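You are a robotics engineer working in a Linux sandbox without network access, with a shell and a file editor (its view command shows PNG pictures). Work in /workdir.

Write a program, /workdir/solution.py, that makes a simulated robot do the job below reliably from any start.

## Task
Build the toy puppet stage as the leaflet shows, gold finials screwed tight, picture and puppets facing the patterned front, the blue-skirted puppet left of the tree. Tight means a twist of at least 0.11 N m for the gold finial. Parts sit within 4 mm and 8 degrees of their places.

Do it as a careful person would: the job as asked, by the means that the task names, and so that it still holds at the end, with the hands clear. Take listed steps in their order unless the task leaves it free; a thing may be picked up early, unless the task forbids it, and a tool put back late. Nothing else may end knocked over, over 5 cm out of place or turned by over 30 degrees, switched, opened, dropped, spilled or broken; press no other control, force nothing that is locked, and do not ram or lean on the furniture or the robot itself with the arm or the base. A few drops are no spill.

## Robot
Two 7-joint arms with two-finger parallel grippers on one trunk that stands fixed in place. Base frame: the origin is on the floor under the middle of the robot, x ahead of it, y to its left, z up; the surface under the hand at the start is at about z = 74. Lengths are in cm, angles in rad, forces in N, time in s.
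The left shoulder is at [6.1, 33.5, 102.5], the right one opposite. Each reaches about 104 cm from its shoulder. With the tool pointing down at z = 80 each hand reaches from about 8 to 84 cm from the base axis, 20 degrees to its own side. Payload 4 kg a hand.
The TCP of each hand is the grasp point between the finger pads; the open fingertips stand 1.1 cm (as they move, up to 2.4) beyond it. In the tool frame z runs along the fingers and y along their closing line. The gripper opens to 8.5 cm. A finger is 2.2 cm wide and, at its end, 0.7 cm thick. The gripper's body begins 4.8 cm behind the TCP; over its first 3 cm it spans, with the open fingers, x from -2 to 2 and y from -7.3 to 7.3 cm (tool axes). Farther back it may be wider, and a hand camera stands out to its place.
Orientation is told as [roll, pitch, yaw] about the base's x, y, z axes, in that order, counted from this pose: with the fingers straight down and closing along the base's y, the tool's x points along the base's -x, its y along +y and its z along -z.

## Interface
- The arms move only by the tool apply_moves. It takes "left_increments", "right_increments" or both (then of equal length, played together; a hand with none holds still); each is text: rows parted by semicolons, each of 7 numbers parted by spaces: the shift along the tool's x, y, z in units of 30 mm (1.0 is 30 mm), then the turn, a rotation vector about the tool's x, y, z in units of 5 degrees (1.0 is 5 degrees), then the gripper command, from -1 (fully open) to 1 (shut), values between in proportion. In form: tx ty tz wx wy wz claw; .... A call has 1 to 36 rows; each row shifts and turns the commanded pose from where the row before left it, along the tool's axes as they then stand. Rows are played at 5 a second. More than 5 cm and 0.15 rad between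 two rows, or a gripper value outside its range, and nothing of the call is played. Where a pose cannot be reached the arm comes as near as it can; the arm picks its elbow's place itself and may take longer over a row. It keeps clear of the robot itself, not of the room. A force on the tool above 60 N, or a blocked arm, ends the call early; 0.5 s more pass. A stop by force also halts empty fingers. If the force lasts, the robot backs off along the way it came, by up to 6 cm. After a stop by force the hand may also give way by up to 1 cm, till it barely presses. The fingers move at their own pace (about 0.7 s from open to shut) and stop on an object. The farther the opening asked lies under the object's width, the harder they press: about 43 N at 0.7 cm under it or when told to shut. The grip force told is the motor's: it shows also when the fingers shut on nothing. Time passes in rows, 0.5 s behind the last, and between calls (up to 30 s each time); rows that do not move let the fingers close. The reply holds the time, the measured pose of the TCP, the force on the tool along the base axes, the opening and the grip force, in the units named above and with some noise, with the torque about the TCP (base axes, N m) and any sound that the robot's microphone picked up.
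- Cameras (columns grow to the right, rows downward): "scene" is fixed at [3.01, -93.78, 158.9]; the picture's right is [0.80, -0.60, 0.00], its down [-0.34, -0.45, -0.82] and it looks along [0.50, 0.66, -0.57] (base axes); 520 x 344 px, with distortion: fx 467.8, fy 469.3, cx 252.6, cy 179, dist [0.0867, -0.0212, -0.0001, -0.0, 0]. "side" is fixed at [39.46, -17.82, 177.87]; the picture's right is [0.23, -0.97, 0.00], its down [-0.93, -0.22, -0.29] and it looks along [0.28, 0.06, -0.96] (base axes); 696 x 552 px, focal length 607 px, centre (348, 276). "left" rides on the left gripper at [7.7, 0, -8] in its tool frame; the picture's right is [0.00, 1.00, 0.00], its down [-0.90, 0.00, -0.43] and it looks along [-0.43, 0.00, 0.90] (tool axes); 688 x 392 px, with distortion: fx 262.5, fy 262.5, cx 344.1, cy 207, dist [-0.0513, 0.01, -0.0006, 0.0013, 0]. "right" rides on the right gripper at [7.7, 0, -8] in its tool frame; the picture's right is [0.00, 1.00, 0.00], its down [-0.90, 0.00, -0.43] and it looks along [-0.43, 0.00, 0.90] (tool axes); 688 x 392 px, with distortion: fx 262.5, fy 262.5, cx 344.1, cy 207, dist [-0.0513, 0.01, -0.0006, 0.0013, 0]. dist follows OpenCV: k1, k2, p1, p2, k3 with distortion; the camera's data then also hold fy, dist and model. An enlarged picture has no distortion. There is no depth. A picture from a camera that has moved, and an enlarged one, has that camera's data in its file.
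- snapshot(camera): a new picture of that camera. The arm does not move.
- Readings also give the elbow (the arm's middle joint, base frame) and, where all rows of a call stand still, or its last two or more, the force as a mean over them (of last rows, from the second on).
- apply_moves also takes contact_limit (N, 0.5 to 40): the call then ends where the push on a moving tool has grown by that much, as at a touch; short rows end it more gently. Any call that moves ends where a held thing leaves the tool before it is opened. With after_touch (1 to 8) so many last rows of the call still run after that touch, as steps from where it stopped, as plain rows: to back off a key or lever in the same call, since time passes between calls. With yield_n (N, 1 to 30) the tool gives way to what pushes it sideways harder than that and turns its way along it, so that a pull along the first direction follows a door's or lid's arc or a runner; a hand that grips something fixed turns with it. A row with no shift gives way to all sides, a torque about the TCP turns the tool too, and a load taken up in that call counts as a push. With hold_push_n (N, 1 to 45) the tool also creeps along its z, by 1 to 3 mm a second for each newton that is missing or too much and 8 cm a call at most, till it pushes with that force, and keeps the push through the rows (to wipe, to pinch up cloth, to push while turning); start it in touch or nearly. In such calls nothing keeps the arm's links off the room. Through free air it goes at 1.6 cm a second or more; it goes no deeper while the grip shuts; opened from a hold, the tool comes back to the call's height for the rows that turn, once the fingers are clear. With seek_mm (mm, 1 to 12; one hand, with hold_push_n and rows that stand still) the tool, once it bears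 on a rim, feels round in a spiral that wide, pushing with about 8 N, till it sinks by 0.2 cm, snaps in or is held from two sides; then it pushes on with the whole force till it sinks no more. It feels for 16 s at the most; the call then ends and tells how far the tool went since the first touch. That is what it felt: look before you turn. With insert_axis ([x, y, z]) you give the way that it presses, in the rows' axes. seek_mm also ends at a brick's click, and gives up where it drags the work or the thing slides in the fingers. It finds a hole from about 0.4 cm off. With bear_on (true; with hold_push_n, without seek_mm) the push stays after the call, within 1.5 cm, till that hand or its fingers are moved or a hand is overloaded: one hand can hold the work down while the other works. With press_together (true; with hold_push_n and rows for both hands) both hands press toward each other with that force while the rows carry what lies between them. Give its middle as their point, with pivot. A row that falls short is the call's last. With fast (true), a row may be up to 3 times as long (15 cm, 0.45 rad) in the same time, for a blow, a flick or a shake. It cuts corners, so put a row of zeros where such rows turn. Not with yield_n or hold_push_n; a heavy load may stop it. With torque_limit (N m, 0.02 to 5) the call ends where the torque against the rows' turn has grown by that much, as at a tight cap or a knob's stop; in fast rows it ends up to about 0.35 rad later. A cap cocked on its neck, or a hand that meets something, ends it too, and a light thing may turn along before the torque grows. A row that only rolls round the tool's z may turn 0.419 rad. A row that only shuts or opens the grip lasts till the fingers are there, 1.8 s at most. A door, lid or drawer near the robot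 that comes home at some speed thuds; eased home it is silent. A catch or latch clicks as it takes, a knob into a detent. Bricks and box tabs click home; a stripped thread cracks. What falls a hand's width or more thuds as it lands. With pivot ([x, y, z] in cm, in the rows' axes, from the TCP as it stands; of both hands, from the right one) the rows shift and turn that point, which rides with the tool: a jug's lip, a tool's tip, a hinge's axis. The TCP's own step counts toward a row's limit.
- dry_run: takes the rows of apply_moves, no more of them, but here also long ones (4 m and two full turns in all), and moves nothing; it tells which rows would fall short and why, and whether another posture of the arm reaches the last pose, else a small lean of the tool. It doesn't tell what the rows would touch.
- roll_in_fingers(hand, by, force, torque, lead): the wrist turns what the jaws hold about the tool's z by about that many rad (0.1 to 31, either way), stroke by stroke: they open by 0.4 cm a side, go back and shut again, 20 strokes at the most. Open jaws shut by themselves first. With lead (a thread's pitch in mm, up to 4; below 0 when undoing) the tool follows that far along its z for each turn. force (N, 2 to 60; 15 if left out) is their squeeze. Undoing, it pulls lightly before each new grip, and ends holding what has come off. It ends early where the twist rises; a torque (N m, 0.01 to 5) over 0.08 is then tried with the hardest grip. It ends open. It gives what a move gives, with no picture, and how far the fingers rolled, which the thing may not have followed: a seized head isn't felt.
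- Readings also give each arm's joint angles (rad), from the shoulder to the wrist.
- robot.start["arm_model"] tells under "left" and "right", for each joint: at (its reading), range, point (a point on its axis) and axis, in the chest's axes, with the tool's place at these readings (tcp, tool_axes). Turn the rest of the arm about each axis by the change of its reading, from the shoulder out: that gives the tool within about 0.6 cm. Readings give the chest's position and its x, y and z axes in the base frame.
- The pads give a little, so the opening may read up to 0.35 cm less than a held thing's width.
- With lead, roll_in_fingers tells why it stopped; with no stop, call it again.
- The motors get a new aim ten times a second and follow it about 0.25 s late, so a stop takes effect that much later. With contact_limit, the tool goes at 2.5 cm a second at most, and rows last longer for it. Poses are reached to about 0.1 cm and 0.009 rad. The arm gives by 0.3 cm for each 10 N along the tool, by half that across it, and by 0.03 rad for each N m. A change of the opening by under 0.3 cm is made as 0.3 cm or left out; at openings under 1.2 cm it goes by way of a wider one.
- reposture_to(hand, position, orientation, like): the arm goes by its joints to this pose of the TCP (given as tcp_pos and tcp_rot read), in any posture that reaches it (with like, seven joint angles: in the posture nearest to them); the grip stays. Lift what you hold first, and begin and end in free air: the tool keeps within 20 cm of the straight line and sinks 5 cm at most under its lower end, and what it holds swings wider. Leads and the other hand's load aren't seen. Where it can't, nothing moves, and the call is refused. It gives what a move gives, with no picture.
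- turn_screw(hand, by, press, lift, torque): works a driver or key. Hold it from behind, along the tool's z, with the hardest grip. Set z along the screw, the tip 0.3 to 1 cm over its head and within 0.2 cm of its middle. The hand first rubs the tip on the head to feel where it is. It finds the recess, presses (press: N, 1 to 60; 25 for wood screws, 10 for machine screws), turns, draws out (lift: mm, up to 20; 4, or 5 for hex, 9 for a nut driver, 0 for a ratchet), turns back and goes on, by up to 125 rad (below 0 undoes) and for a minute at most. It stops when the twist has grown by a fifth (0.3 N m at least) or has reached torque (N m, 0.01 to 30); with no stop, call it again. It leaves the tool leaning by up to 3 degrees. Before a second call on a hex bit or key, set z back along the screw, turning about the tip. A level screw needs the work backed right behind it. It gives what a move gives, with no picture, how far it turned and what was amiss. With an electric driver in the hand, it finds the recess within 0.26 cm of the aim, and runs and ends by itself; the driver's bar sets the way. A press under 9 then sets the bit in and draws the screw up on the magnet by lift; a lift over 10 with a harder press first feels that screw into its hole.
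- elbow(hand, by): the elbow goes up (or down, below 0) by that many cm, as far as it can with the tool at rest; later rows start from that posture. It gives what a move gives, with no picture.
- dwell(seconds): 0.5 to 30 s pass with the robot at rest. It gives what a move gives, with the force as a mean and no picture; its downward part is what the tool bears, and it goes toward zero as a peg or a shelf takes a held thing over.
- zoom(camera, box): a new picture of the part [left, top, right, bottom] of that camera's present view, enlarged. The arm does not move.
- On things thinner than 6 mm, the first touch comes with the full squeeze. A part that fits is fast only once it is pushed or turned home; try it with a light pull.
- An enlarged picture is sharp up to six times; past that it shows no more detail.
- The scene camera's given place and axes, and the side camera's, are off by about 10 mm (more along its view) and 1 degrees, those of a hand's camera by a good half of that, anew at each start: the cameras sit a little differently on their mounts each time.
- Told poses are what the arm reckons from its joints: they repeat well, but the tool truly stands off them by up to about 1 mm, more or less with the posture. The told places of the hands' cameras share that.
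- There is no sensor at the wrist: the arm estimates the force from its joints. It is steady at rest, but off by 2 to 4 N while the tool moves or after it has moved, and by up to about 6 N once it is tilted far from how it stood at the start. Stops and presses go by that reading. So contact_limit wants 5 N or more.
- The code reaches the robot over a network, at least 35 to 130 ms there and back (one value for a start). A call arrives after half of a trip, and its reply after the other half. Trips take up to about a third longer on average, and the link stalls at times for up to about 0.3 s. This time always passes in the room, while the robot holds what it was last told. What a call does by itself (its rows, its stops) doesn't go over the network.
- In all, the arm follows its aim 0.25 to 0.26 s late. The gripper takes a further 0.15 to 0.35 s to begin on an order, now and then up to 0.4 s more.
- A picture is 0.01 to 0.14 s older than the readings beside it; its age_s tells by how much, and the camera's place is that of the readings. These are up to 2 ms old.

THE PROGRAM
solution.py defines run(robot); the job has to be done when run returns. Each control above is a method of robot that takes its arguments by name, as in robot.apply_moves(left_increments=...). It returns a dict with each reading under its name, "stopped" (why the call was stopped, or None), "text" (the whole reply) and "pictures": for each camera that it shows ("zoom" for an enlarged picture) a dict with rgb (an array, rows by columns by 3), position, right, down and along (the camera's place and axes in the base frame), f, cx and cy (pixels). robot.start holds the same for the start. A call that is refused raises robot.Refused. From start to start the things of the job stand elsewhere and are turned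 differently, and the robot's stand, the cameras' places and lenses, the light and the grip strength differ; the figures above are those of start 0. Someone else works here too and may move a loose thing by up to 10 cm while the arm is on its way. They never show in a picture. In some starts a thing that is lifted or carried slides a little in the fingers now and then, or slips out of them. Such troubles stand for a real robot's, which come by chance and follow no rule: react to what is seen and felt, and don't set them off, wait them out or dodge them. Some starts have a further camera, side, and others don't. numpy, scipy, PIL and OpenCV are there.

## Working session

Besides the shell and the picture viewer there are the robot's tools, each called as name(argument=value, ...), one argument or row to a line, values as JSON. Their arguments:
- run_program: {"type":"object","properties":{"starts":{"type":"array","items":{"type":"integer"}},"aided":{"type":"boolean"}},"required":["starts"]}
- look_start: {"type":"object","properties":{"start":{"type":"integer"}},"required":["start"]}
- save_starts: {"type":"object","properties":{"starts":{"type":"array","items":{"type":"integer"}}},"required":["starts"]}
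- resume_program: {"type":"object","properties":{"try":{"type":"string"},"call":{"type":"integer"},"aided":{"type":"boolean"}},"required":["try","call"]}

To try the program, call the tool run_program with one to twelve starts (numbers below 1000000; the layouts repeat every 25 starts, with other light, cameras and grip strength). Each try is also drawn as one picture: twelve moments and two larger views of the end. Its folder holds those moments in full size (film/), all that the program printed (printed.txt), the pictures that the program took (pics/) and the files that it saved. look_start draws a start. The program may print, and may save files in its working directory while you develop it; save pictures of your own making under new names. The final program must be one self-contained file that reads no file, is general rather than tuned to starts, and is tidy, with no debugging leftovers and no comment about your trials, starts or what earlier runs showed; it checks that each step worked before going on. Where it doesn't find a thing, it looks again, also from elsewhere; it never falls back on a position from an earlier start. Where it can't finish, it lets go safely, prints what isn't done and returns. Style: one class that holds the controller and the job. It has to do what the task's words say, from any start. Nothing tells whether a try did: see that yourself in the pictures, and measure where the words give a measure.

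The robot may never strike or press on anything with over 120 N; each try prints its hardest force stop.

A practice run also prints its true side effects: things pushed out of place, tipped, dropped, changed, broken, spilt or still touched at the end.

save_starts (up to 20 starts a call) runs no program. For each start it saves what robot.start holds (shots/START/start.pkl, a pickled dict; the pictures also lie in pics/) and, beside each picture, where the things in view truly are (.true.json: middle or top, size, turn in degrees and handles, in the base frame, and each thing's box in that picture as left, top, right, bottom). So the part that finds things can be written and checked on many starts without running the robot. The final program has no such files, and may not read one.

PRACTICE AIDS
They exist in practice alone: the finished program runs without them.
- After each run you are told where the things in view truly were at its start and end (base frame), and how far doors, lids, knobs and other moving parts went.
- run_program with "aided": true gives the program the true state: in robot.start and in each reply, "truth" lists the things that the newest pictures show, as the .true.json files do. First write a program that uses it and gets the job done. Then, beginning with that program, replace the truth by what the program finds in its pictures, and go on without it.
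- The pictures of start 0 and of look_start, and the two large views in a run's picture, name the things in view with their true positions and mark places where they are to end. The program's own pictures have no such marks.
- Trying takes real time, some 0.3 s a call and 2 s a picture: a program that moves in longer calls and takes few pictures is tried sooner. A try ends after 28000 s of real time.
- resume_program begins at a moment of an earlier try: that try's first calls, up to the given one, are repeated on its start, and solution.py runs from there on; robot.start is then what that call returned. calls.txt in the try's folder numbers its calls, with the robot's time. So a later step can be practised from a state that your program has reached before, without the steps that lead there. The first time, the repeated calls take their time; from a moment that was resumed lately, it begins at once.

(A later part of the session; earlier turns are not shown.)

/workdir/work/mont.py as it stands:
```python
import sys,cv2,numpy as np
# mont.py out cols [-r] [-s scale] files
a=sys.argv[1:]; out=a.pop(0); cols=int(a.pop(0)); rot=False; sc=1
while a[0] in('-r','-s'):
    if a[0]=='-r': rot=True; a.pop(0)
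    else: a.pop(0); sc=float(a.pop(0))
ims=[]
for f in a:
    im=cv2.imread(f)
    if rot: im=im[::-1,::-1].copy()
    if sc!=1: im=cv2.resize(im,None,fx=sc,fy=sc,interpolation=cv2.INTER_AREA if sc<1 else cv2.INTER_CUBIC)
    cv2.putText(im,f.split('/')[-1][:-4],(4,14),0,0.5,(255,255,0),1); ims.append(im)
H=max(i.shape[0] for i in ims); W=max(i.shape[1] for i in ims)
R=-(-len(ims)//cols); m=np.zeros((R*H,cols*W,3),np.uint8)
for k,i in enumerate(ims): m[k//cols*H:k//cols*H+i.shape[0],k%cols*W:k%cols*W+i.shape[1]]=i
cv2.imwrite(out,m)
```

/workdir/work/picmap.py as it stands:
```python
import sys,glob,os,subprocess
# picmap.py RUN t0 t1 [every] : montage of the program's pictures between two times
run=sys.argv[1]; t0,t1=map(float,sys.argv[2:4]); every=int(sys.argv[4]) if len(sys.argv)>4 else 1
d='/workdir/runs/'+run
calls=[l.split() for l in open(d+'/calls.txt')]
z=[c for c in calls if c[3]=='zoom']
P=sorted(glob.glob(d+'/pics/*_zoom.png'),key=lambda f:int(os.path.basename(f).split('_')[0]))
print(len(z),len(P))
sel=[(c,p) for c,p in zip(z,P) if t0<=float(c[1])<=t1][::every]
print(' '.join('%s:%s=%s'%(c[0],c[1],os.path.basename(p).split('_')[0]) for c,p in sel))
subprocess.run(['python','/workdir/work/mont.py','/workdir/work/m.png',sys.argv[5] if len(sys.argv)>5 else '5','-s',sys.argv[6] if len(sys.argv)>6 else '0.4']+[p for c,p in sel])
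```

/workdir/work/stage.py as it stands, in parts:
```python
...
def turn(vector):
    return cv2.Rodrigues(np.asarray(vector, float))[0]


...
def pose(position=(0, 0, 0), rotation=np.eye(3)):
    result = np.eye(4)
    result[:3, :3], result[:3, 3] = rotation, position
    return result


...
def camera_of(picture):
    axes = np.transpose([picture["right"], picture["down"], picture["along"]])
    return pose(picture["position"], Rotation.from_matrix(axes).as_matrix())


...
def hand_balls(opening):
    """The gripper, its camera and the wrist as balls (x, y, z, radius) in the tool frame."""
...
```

View /workdir/work/m.png

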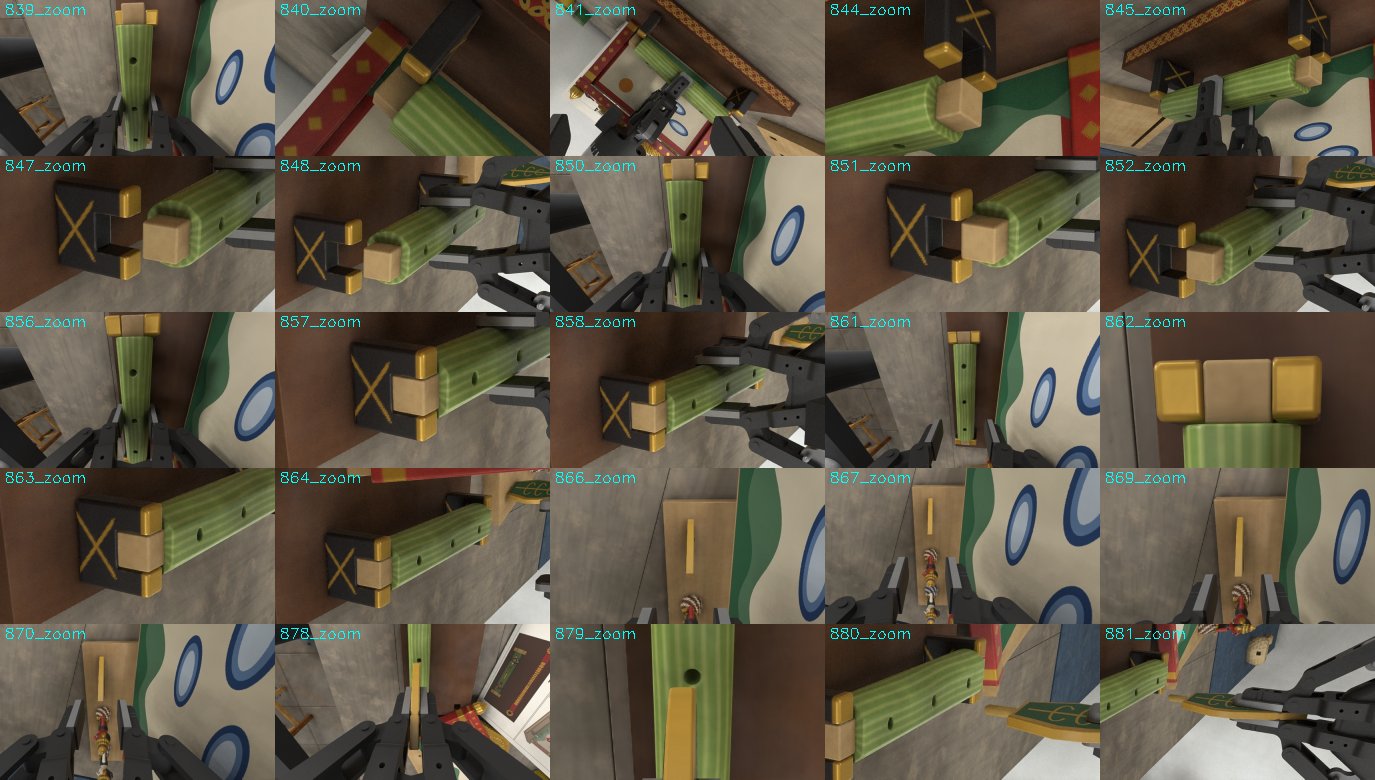

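```bash
cd /workdir/work; export OMP_NUM_THREADS=1; python - <<'E'
from stage import *
import json
for w in (3.3,4.2,4.7,5.0,5.7,8.5):
    b=hand_balls(w); k=(np.abs(b[:,1])+b[:,3]).argmax(); print(w,'half width',round((np.abs(b[:,1])+b[:,3]).max(),2),'at z',b[k,2].round(2))
d='/workdir/runs/049_start635/pics/'
F=pose((67.6,-11.0,76.4),turn(np.radians(-9)*Z))
for n in (839,850,856,861,862,866,867,869):
    j=json.load(open(d+'%d_zoom.json'%n)); 
    if n==839: print(j.keys())
    C=camera_of(j); L=inv(F)@C
    print(n,L[:3,3].round(2),'right',L[:3,0].round(3))
E
cd ../runs/049_start635/pics;  python ../../../work/mont.py ../../../work/m.png 2 856_zoom.png 861_zoom.png 858_zoom.png 864_zoom.png
```

```text
3.3 half width 6.71 at z -7.08
4.2 half width 6.79 at z -7.32
4.7 half width 6.84 at z -7.46
5.0 half width 6.86 at z -7.55
5.7 half width 6.9 at z -7.75
8.5 half width 7.54 at z -4.0
dict_keys(['position', 'right', 'down', 'along', 'f', 'cx', 'cy', 'age_s'])
839 [-2.98  7.21 15.05] right [ 0.997 -0.002 -0.075]
850 [-2.95  7.15 14.34] right [ 0.997 -0.002 -0.075]
856 [-2.8   7.72 12.62] right [ 0.996 -0.014 -0.09 ]
861 [-1.98  7.71 21.33] right [ 0.995 -0.014 -0.095]
862 [-1.98  7.71 21.33] right [ 0.995 -0.014 -0.095]
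866 [ -6.62 -22.    25.81] right [ 0.952  0.306 -0.004]
867 [ -6.62 -21.99  25.81] right [ 0.952  0.306 -0.004]
869 [ -6.4  -21.83  20.69] right [ 0.954  0.301 -0.002]
```

View /workdir/work/m.png

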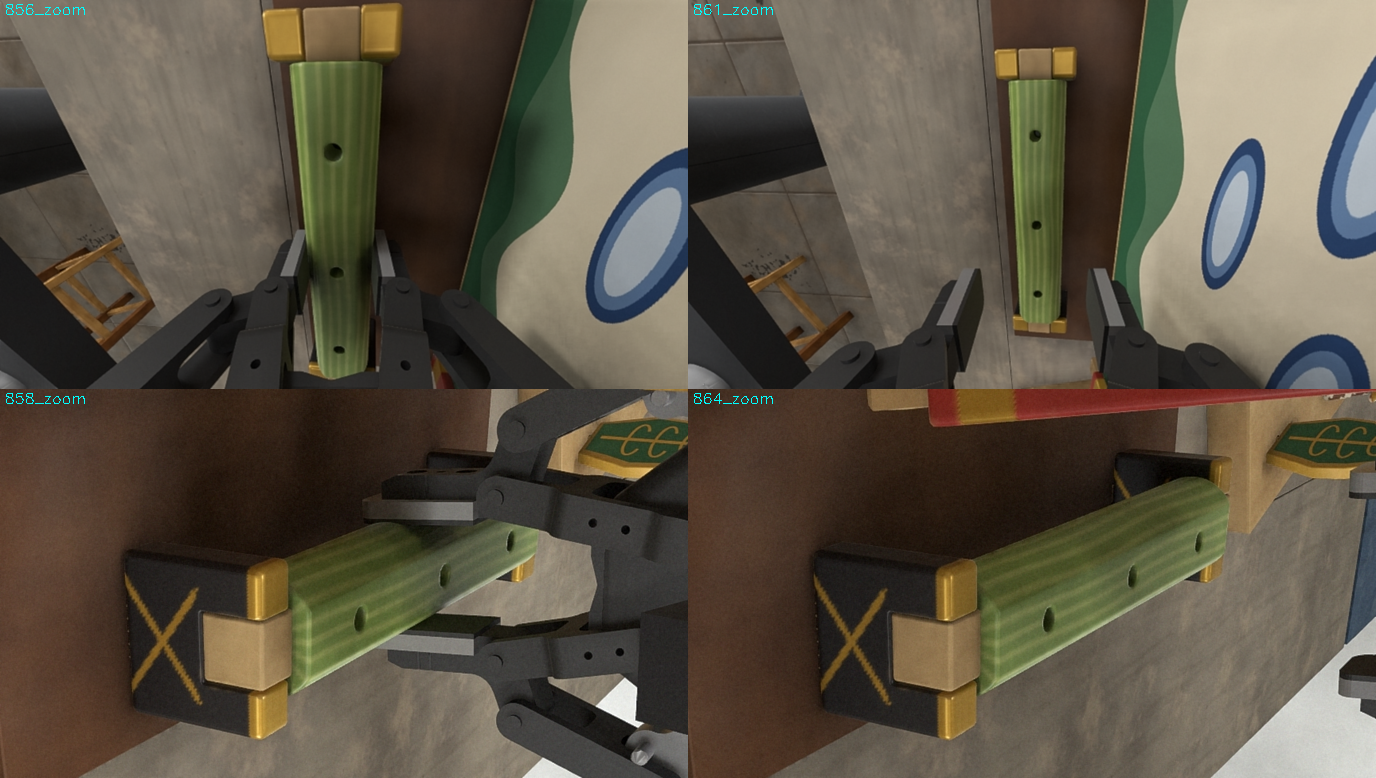

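View /workdir/runs/049_start636/film.png

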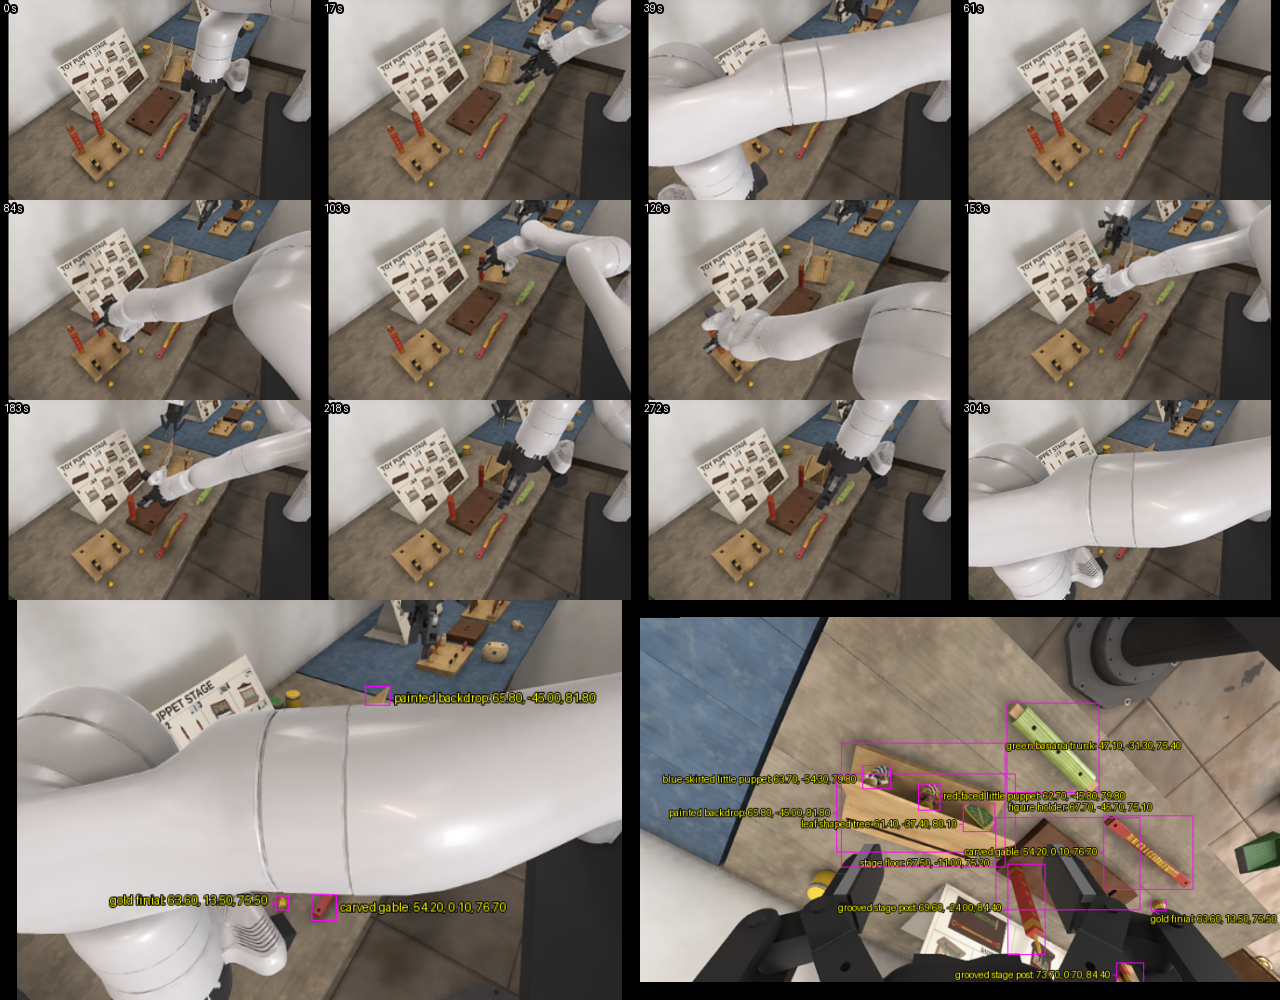

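```bash
cd /workdir/work; cat slides.py; cat devrun.py; cat droptest.py; cat full_wrapper.py; cat fall.py; cat why.py
```

```text
import re,sys,glob,numpy as np
for d in sorted(sum([glob.glob('/workdir/runs/%s_start*'%r) for r in sys.argv[1:]],[])):
    out=[]; trials=[]; fresh=False
    for l in open(d+'/log.txt'):
        if ' pick ' in l: fresh=True
        if 'slipped' in l: out.append('DROP '+l.split('the ')[1].split(' slipped')[0])
        m=re.search(r'follow_slide (.*) ([\d.]+) fit ([\d.]+) at \[(.*?)\] \[(.*?)\]',l)
        if m: trials.append((float(m.group(2)),m.group(1),np.array(m.group(4).split(),float),np.array(m.group(5).split(),float)))
        if re.search(r' measure (left|right)',l) and trials:
            best=trials[0]
            for t in trials[1:]:
                if t[0]>best[0]+.15: best=t
            if np.linalg.norm(best[2])>.6 or np.linalg.norm(best[3])>5: out.append('%s%s %s %s'%('' if fresh else '(later) ',best[1],best[2].round(1),best[3]))
            trials=[]; fresh=False
    print(d[-11:],' | '.join(out))
"""development wrapper: logs, overlays, truth comparison, checkpoints"""
import os
os.environ['OMP_NUM_THREADS']=os.environ['OPENBLAS_NUM_THREADS']='1'
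import sys,time,pickle,traceback,functools
import stage
from off import *
cv2.setNumThreads(1)
LOG=open('log.txt','w'); B=None; OVERLAY=True; _fit=stage.fit
def rel(T):
    f=B.parts['floor'].pose; T=T if f is None else inv(f)@T
    return '%s %s'%(T[:3,3].round(2),np.degrees(turn_of(T)).round(1))
def vs_truth(p):
    if not B.truth or p.pose is None: return ''
    c=place(p.pose,p.form.middle); best=None
    for t in B.truth:
        if KIND.get(t['name'],[0])[0]==p.kind:
            d=c-np.array(t['centre'])
            if best is None or norm(d)<norm(best[0]): best=d,t
    if not best: return ' (no truth)'
    d,t=best; return ' err %s yaw %.0f tilt %.0f/%s'%(d.round(2),(np.degrees(heading(p.pose))-t['yaw']-90+90)%180-90,np.degrees(np.arccos(min(1,p.pose[2,2]))),t['tilt'])
def fit(freedoms,views,parts,*a,**k):
    if traceback.extract_stack()[-2].name=='trial': return _fit(freedoms,views,parts,*a,**k)
    before={p.name:p.pose.copy() for g,_,_ in freedoms for p in g}; who=traceback.extract_stack()[-2].name; heads=[]
    rec=dict(who=who,views=[v.n for v in views],freedoms=[([p.name for p in g],f.copy(),np.array(sp)) for g,f,sp in freedoms],poses={p.name:p.pose.copy() for p in parts},kinds={p.name:p.kind for p in parts},args=a[:1],truth=B.truth,tools={h:B.tool(h) for h in HANDS})
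    r=_fit(freedoms,views,parts,*a,**k)
    rec['after']={p.name:p.pose.copy() for p in parts}; pickle.dump(rec,open('views/f%03d_%s.pkl'%(B.n,who),'wb'))
    for g,_,_ in freedoms:
        p=g[0] if len(g)==1 else next((q for q in g if q.base is None),g[0])
        if p not in heads: heads.append(p)
    for p in heads:
        m=p.form.middle; B.say('fit/%s %s: fit %.2f seen %.0f moved %s %s%s'%(who,p.name,p.fit,p.seen,(place(p.pose,m)-place(before[p.name],m)).round(2),np.degrees(turn_of(p.pose@inv(before[p.name]))).round(1),vs_truth(p)))
    if OVERLAY:
        ims=[]
        for v in views:
            v.rgb=np.uint8(np.clip(v.image*B.grey[v.hand],0,255)); ims.append(draw(v,[p for p in parts if in_view(p,v)],parts)); del v.rgb
        H=max(i.shape[0] for i in ims); W=max(i.shape[1] for i in ims); ims=[np.pad(i,((0,H-i.shape[0]),(0,W-i.shape[1]),(0,0))) for i in ims]; cols=2 if len(ims)<5 else 3
        while len(ims)%cols and len(ims)>1: ims.append(ims[0]*0)
        cv2.imwrite('o%03d_%s_%s.jpg'%(B.n,who,heads[0].name.replace(' ','_')),np.vstack([np.hstack(ims[i:i+cols]) for i in range(0,len(ims),cols)]),[1,85])
    return r
stage.fit=fit
_trial=stage.trial
def trial(part,frame,*a):
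    g=_trial(part,frame,*a); who=traceback.extract_stack()[-2].name
    if who=='examine': B.trials.append(g)
    elif who!='guesses':
        m=part.form.middle; B.say('trial/%s %s %.2f fit %.2f at %s %s'%(who,part.name,g.score,g.fit,(place(g.pose,m)-place(part.pose,m)).round(2),np.degrees(turn_of(g.pose@inv(part.pose))).round(0)))
    return g
stage.trial=trial
class Stop(BaseException): pass
class Dev(StageBuilder):
    n=0; truth=None; depth=0; STOP=None; VERB=True
    def say(s,*a): print('%3d %6.1f %s'%(s.n,s.state['time'],' '*s.depth),*a,flush=True,file=LOG)
    def call(s,control,**k):
        s.n+=1
        try: return super().call(control,**k)
        finally:
            r=s.state
            if r.get('truth'): s.truth=r['truth']['things'] if isinstance(r['truth'],dict) else r['truth']
            if r.get('truth') and control=='zoom':
                kinds=[p.kind for p in s.held.values() if p]; vars(s).setdefault('places',{}); first=s.n<50
                for t in s.truth:
                    old=s.places.setdefault(t['name'],[])
                    if KIND.get(t['name'],[0])[0] not in kinds and all(norm(np.subtract(t['centre'],c))>.45 for c in old):
                        old.append(t['centre'])
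                        if not first: s.say('TRUTH',t['name'],t['centre'],t.get('yaw'),t.get('tilt'))
            extra=[l for l in r['text'].split('\n') if l and not l.startswith(('left','right','chest','time','truth','picture')) and 'picture' not in l]
            if control!='zoom' and (r['stopped'] or extra): s.say('  >',control,(r['stopped'] or '').split(';')[0].replace('the force on the tool changed by as much as was asked','touch'),extra if not r['stopped'] else [e for e in extra if r['stopped'] not in e],*[(h,r[h+'_ft_force']) for h in HANDS if h+'_increments' in k])
    def photo(s,hand,*a):
        v=super().photo(hand,*a); v.n=s.n; os.makedirs('views',exist_ok=True)
        pickle.dump(dict(hand=hand,pose=v.pose,f=v.f,cx=v.cx,cy=v.cy,cover=np.float16(v.cover[2::5,2::5]),grey=s.grey[hand],jpg=cv2.imencode('.jpg',np.uint8(np.clip(v.image*s.grey[hand]+.5,0,255)),[1,97,7,0x111111])[1]),open('views/%03d.pkl'%s.n,'wb')); return v
    def drive(s,hand,route):
        p=s.held[hand]; drops=vars(s).setdefault('drops',{})
        if not p or p.name not in drops: return super().drive(hand,route)
        k=drops.pop(p.name); poses=route.poses[:k+5]; steps=[inv(a)@b for a,b in zip([s.tool(hand),*poses],poses)]; op=1-2*(p.grip.width+1)/WIDEST
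        rows=[' '.join('%.5f'%v for v in(*T[:3,3]/3,*np.degrees(turn_of(T))/5,op if k<=i<k+3 else 1)) for i,T in enumerate(steps)]+['0 0 0 0 0 0 1']*3
        s.say('DROP',p.name,'at row',k); s.call('apply_moves',**{hand+'_increments':';'.join(rows)}); s.say('still held'); return False
    def save(s,tag):
        d={k:v for k,v in vars(s).items() if k not in('robot','missing')}; d['state']={k:v for k,v in s.state.items() if k!='pictures'}
        pickle.dump(d,open('c%03d_%s.pkl'%(s.n,tag.replace(' ','_')),'wb'))
def traced(name,after=None,save=False):
    f=getattr(StageBuilder,name,None)
    if f is None: return
    def g(s,*a,**k):
        tag=' '.join(x if isinstance(x,str) else x.name for x in a if isinstance(x,str) or hasattr(x,'name'))
        if save:
            s.save(name+'_'+tag)
            if s.STOP==name+' '+tag: raise Stop()
        if not after: s.say(name,tag)
        s.depth+=1
        try: r=f(s,*a,**k)
        finally: s.depth-=1
        if after: s.say(name,tag,after(s,r,*a))
        return r
    setattr(Dev,name,g)
def tips(s,r,hand,part,*a):
    F=s.parts['floor'].pose[:3,:3]; return 'tips-mouths %s part %s force %s'%(((place(part.pose,part.use.tips)-s.mouths(part))@F).round(2).tolist(),rel(part.pose),s.state[hand+'_ft_force'])
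for n in('install','screw','recover','inspect'): traced(n,save=True)
for n in('enter','lower','release','park','unwind','find','pick','withdraw','retreat','search','forget','rummage','hand_over','close_views'): traced(n)
traced('measure',tips)
traced('choose_grip',lambda s,r,p,*a:r and '%s passing %s gap %.2f cost %.1f at %s z %s x %s'%(r.hand,r.passing,r.grip.gap,r.grip.cost,r.grip.pose[:3,3].round(1),r.grip.pose[:3,2].round(2),r.grip.pose[:3,0].round(1)))
traced('set_jaws',lambda s,r,h,o:'%.2f -> %.2f %s'%(o,s.state[h+'_opening'],s.state[h+'_ft_force']))
traced('watch',lambda s,r,h,spots,*a:(lambda d:'%s az %.0f el %.0f d %.0f'%(r,np.degrees(np.arctan2(d[1],d[0])),np.degrees(np.arcsin(d[2]/norm(d))),norm(d)))(s.camera(h)[:3,3]-spots.mean(0)))
traced('stroke',lambda s,r,h,p,sq,tools:'sq %.2f angle %.0f force %s'%(sq,np.degrees((len(tools)-1)*STROKE_STEP),s.state[h+'_ft_force']))
def flute_note(s,r,h,p):
    old=vars(s).get('ripple'); s.ripple=r; t=[t for t in s.truth or [] if t['name']=='gold finial' and norm(np.subtract(t['centre'],p.pose[:3,3]))<3]
    return 'turned %.0f'%np.degrees(p.turned-THREAD)+('' if old is None else ' phase %.1f coh %.2f'%(np.degrees(np.angle(np.vdot(old,r)))/FLUTES,abs(np.vdot(old,r))/norm(old)/norm(r)))+''.join(' TRUE z %.1f yaw %s'%(u['centre'][2],u['yaw']) for u in t)
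traced('flutes',flute_note)
def note(*a):
    e=sys.exc_info()[1]
    if e is not None: B.say('TROUBLE',e,'<'.join(f.name for f in traceback.extract_tb(e.__traceback__)[::-1] if f.name!='g'))
    else: B.say('PRINT',*a)
    print(B.n,*a)
stage.print=note
traced('choose_stroke',lambda s,r,p,*a:'%s n %d z %s'%(r[0],len(r[2]),r[1].pose[:3,2].round(2)))
traced('guesses',lambda s,r,p,*a:' | '.join('%.2f %.2f (%.1f %.1f %.0f)'%(g.score,g.fit,*g.pose[:2,3],np.degrees(heading(g.pose))) for g in r))
traced('check',lambda s,r,h,p,*a:'sunk %s'%s.sunk(p).round(2)+'off %s'%(lambda D:(D[:3,3].round(2),np.degrees(turn_of(D)).round(1)))(inv(s.parts['floor'].pose@p.seat)@p.pose).__repr__())
_ex=StageBuilder.examine
def examine(s,part,frame):
    s.trials=[]; n0=s.n; s.save('examine_'+part.name); s.depth+=1
    try: _ex(s,part,frame)
    finally: s.depth-=1
    G=sorted(s.trials,key=lambda g:-(g.fit-.45)*g.seen); D=[]; s.trials=[]
    for x in G:
        if all(apart(x.pose,y.pose)[1]>.5 if part.kind!='finial' else x.pose[:3,2]@y.pose[:3,2]<.9 for y in D): D.append(x)
    s.say('examine',part.name,'views %d-%d'%(n0+1,s.n),'n',len(G),'FOUND' if part.pose is not None else 'no',vs_truth(part),' | '.join('%.1f %.2f %.2f t%.0f'%((x.fit-.45)*x.seen,x.fit,x.score,np.degrees(np.arccos(np.clip(x.pose[2,2],-1,1)))) for x in D[:3]))
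    pickle.dump(dict(frame=frame,views=s.last_views,pose=part.pose,truth=s.truth,best=G[0].pose),open('views/e%03d.pkl'%n0,'wb'))
Dev.examine=examine
_cv=Dev.close_views
def close_views(s,*a):
    V=_cv(s,*a); s.last_views=[v.n for v in V]; return V
Dev.close_views=close_views
traced('choose_takeover',None) if False else None
def start(robot,checkpoint=None,stop=None,cls=Dev):
    global B
    if checkpoint:
        import glob
        B=cls.__new__(cls); vars(B).update(pickle.load(open(glob.glob('/workdir/runs/'+checkpoint+'*')[0],'rb'))); B.robot=robot; B.state=robot.start; B.depth=0; B.dice=np.random.default_rng(0)
        for p in B.parts.values(): p.form=SHAPES[p.kind]; p.use=HANDLING.get(p.kind)
    else: B=cls(robot)
    B.STOP=stop; return B
def guarded(f,*a):
    t=time.time()
    try: f(*a)
    except Stop: B.say('stop')
    except Exception as e: traceback.print_exc(file=LOG); print(B.n,repr(e))
    import resource
    B.say('end: cpu %.0f s, real %.0f s, mem %d MB'%(time.process_time(),time.time()-t,resource.getrusage(0).ru_maxrss/1024))
from devrun import *
def droptest(robot,checkpoint,name,row,stop=None):
    b=start(robot,checkpoint=checkpoint,stop=stop); b.drops={name:row}; p=b.parts[name]
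    def go():
        ok=b.persist(b.install,p); b.say('RESULT',ok); print('RESULT',ok)
    guarded(go)
def ticket(tag):
    for k in range(99):
        try: os.makedirs('/tmp/tickets/%s/%d'%(tag,k)); return k
        except FileExistsError: pass
class NoScrew(Dev):
    def screw(s,part): pass
import devrun; devrun.NoScrew=NoScrew
def scenario(robot,tag,plans):
    k=ticket(tag); names,drops=plans[k%len(plans)]; b=start(robot,cls=NoScrew); rng=np.random.default_rng(k+len(tag)*100)
    b.drops={n:int(rng.integers(2,6)) for n in drops}; b.say('SCENARIO',k,b.drops)
    def go():
        if not b.persist(b.survey): return
        for n in names:
            p=b.parts[n]; need=list(p.supports)+(['gable'] if p.kind=='finial' else [])
            if all(q=='floor' or b.parts[q].done for q in need):
                ok=b.persist(b.install,p); b.say('RESULT',n,ok); print('RESULT',n,ok)
                if not ok:
                    for h in HANDS: b.persist(b.withdraw,h)
                    p.kind0=p.pose
                    if p.pose is None: b.missing=lambda old=b.missing,p=p:[q for q in old() if q is not p]
    guarded(go)
ALL=[n for n,*_ in STEPS]; EARLY=ALL[:6]; LATE=ALL[:4]+ALL[6:]
import sys; sys.path.insert(0,'/workdir/work')
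from devrun import *
def run(robot):
    b=start(robot)
    guarded(b.build)
"""mock: rescue planning for synthetic fallen poses"""
from mock import *
import mock
class M(Mock):
    def grasp(s,hand,part,grip,stance):
        s.robot.width[hand]=grip.width; super().grasp(hand,part,grip,stance)
    def hand_over(s,giver,part):
        s.over+=1; t=time.process_time(); r=super().hand_over(giver,part); s.log.append('hand over cpu %.1f'%(time.process_time()-t)); return r
def setup(n,name,seed):
    m=M(n); m.over=0; m.calibrate=lambda f:None; m.survey(); rng=np.random.default_rng(seed); f=m.parts['floor']
    for nm,*_ in STEPS:
        p=m.parts[nm]
        if p.base: m.parts[p.base].packings[0].pop(nm)
        if nm==name: break
        f.packings[0][nm]=p.seat; m.tidy(f); p.done=True
    a,b=place(p.pose,p.form.middle),place(f.pose@p.seat,p.form.middle); p.haunts=[p.pose]; p.base=None; p.pose=None; others=m.known()
    for _ in range(3000):
        k=rng.integers(len(FALLEN[p.kind].rests)); at=a+(b-a)*rng.uniform(0,1)+rng.normal(size=3)*5
        for level in (0,2.2,2.4):
            T=shifted(pose(rotation=turn(rng.uniform(0,7)*Z))@resting(p.form,FALLEN[p.kind].rests[k]),(*at[:2],74+level)); sk=np.insert(place(T,p.form.skin),3,0,axis=1)
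            mid=np.array([[*at[:2],74+level-.5,0]])
            if sk[:,0].min()>45 and clearance(sk+(0,0,.1,0),others)>0.05 and (level==0 or clearance(mid,others)<0):
                p.pose,p.fallen=T,True; return m,p,k,level
def one(n,name,seed,verbose=False):
    m,p,k,level=setup(n,name,seed); t=time.process_time(); t0=m.robot.t; T=p.pose.copy(); err=''
    try: m.install(p) if p.kind!='finial' else (setattr(m,'screw',lambda p:None),m.install(p))
    except RuntimeError as e: err=str(e)+' '+'<'.join(f.name for f in traceback.extract_tb(e.__traceback__)[::-1][:4])
    print('%2d %-13s seed %d rest %d lev %.1f at %s over %d sim %.0f cpu %.0f %s %s'%(n,name,seed,k,level,place(T,p.form.middle)[:2].round(0),m.over,m.robot.t-t0,time.process_time()-t,m.log[0][14:30] if m.log else '',err or 'ok'),flush=True)
    if verbose: print('\n'.join(m.log))
    return m,p,T
if __name__=='__main__':
    for name in sys.argv[1].split(','):
        for seed in eval(sys.argv[2]): one(seed%25,name,seed,len(sys.argv)>3)
from mock import *
def upto(n,name):
    m=Mock(n); m.calibrate=lambda f:None; m.survey(); f=m.parts['floor']
    for nm,*_ in STEPS:
        p=m.parts[nm]
        if nm==name: return m,p
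        if p.base: m.parts[p.base].packings[0].pop(nm)
        f.packings[0][nm]=p.seat; m.tidy(f); p.done=True
def why(B,part,grips=None,top=6):
    picks,places=B.pick_stances(part),B.place_stances(part); rows=[]
    for hand in HANDS:
      for g in grips or part.use.grips:
        r=B.ranked(hand,g,picks),B.ranked(hand,g,places)
        if r[0] and r[1]:
            out=[]; tot=9
            for sts,gap in((r[0],g.gap),(r[1],min(g.gap,SMALL_GAP))):
              best=(-9,'')
              for _,st in sts:
                arm,tools=B.arms[hand],np.array(st.frames)@g.pose
                far,near=B.approach(hand,tools[0],g)
                J=[easiest(arm,t) is not None for t in(near,tools[0],tools[-1])]
                path=carried(hand_balls(g.width+2*gap),[far,*line(far,near,3),*line(near,tools[0],1)])
                o={getattr(q,'name','room'):min(clearance(path,[q]).min(),clearance(carried(hand_balls(g.width),tools),[q]).min()) for q in B.known(part)+B.room}
                k=min(o,key=o.get)
                best=max(best,(o[k]-5*(not all(J)),'%s own %.2f %s %.2f'%(''.join('01'[j] for j in J),clearance(path,[Record(form=part.form,pose=st.frames[0])]).min(),k,o[k])))
              out.append(best[1]); tot=min(tot,best[0])
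            rows.append((tot,'%s %.1f %s %s %s %s'%(hand,g.cost,g.pose[:3,3].round(1),g.pose[:3,2].round(2),g.pose[:3,0].round(1),out)))
    print(part.name,'at',part.pose[:3,3].round(1),np.degrees(heading(part.pose)).round(),len(rows),'in reach')
    for t,r in sorted(rows,reverse=True)[:top]: print('  ',r)
if __name__=='__main__':
    for a in sys.argv[1:]:
        n,name=a.split(':'); m,p=upto(int(n),name); why(m,p,top=4)
        F=m.parts['floor'].pose
        print('   ',' | '.join('%s %.1f %.1f %.0f'%(k,*(inv(F)@T)[:2,3],np.degrees(heading(inv(F)@T))) for k,T in m.T.items()))
```

```bash
cd /workdir/work; python picmap.py 049_start636 168 250 2 5 0.4; python slides.py 025 029 030 032 036 2>&1 | grep -v '^.\{11\} $' | cut -c1-260
```

```text
161 161
118:171.1=140 120:171.3=142 124:175.9=147 127:183.2=151 130:185.3=154 146:226.7=173 148:227.0=175 150:227.2=177 152:227.5=179 154:227.7=181 156:228.1=183 158:228.3=185 160:228.6=187 162:228.9=189 166:231.2=194 168:247.7=196
030_start11 tree [0.2 0.6 0.3] [ 0. -0. -0.]
030_start13 left post [-0.   0.1 -3.2] [-0. -1.  0.]
030_start16 backdrop [-0.  -0.7  0. ] [ 0. -0.  0.]
030_start17 backdrop [-0.3 -0.6  0.2] [-0. -0. -0.] | right trestle [ 0.2  0.  -0.6] [ 0.  1. -0.]
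030_start18 DROP gable
32_start101 DROP left post | DROP blue puppet | DROP right finial | DROP gable
32_start102 DROP left post | DROP blue puppet | DROP right finial | DROP gable
32_start103 DROP left post | DROP blue puppet | DROP right finial | DROP gable
32_start104 DROP left post | DROP blue puppet | DROP right finial | DROP gable
32_start105 DROP left post | DROP blue puppet | DROP gable
32_start106 DROP left post | DROP blue puppet
32_start107 DROP left post | DROP blue puppet | DROP right finial | DROP gable
32_start108 DROP left post | DROP blue puppet | DROP right finial | DROP gable
32_start109 DROP left post
32_start110 DROP left post | DROP blue puppet | DROP gable
32_start111 DROP left post | DROP blue puppet | DROP right finial | DROP gable
32_start112 DROP left post | DROP blue puppet | DROP right finial | DROP gable
```

View /workdir/work/m.png

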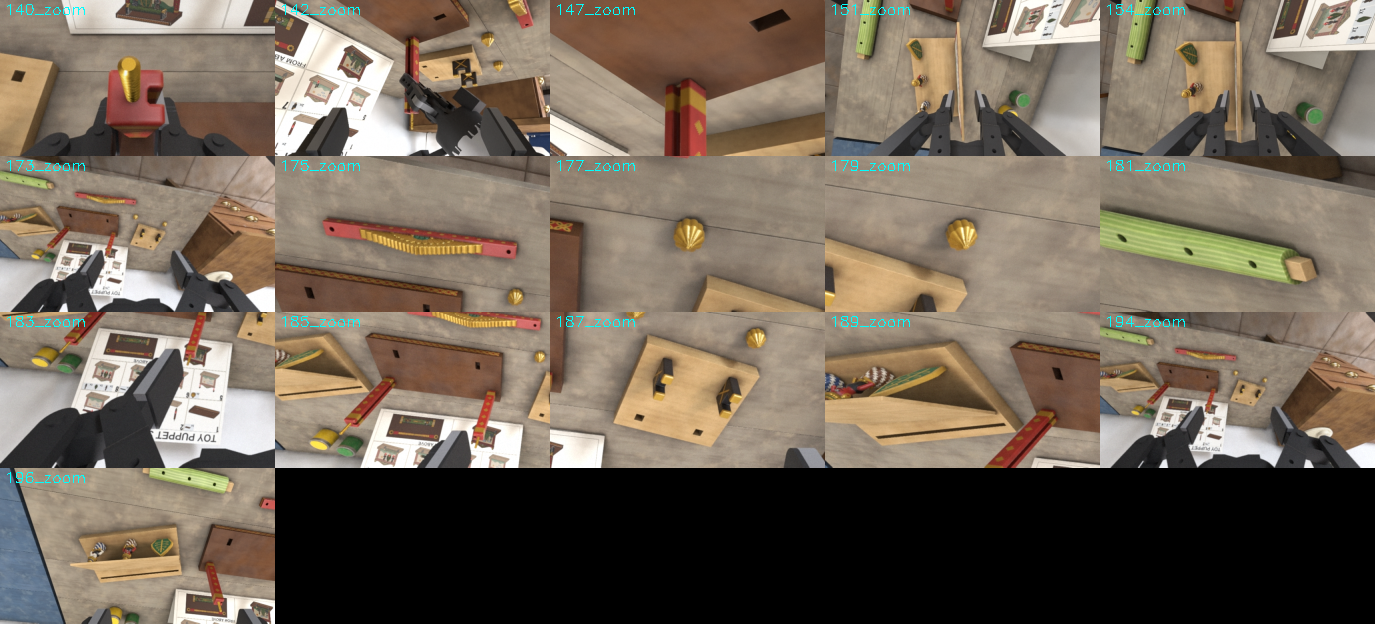

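```bash
cd /workdir/work; sed -n '126,147p' ../runs/049_start636/calls.txt | tr '\n' ';'; echo; ls ../runs/049_start636/pics | grep -v zoom | head -5; for r in ../runs/0{20,25,29,30,36}_start*; do [ -f $r/log.txt ] && awk '/pick trunk/{f=1} f&&/measure right trunk|measure left trunk/{print FILENAME, $0; exit}' $r/log.txt; done | sed 's/tips-mouths.*part/part/' | cut -c1-130 | tail -30
```

```text
126 183.1 s apply_moves;127 183.2 s zoom;128 183.3 s zoom;129 185.2 s apply_moves;130 185.3 s zoom;131 185.4 s zoom;132 186.5 s apply_moves;133 190.3 s apply_moves;134 191.3 s apply_moves;135 192.7 s apply_moves;136 194.8 s apply_moves;137 198.4 s apply_moves;138 200.4 s apply_moves;139 201.6 s apply_moves;140 206.6 s apply_moves;141 208.1 s apply_moves;142 213.1 s apply_moves;143 217.7 s apply_moves;144 225.8 s apply_moves;145 226.6 s apply_moves;146 226.7 s zoom;147 226.8 s zoom;
000_left.json
000_left.png
000_right.json
000_right.png
000_scene.json
../runs/030_start11/log.txt 713 1070.6   measure right trunk part [-3.73  0.03  8.62] [-0.   0.4  0.2] force [0.7, 1.9, -0.7]
../runs/030_start13/log.txt 731 1030.9   measure right trunk part [-3.79  0.05  8.74] [ 0.4 -0.2  0.2] force [-0.3, -1.2, -1.0]
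```

```bash
cd /workdir/work; export OMP_NUM_THREADS=1; cat > lean.py <<'E'
from stage import *
import json,glob,os,sys
F=pose((67.55,-11.0,76.4),turn(np.radians(-9)*Z))
for d in sorted(sum([glob.glob('/workdir/runs/%s_start*'%r) for r in sys.argv[1:]],[])):
    J=sorted(glob.glob(d+'/pics/*_zoom.json'),key=lambda f:int(os.path.basename(f).split('_')[0])); out=[]
    for f in J[len(J)*2//3:]:
        L=inv(F)@camera_of(json.load(open(f)))
        if abs(L[0,3]+3.8)<1.6 and abs(abs(L[1,3])-7.7)<1 and 12<L[2,3]<13.3 and abs(L[0,0])>.95: out.append((L[0,3]+3.8).round(2))
    print(d[-8:],out[:1],end='; ')
E
python lean.py 047 049
```

```text
start524 []; start525 []; start526 []; start527 []; start528 []; start529 [np.float64(0.04)]; start530 []; start531 []; start532 []; start533 []; start534 []; start537 []; start628 [np.float64(0.28)]; start633 [np.float64(0.02)]; start635 [np.float64(1.05)]; start636 []; start638 []; start639 [np.float64(-0.26)]; start640 [np.float64(-0.02)]; start641 [np.float64(0.16)]; start642 [np.float64(-0.08)]; start643 []; start644 []; start648 [np.float64(-0.1)]; 
```

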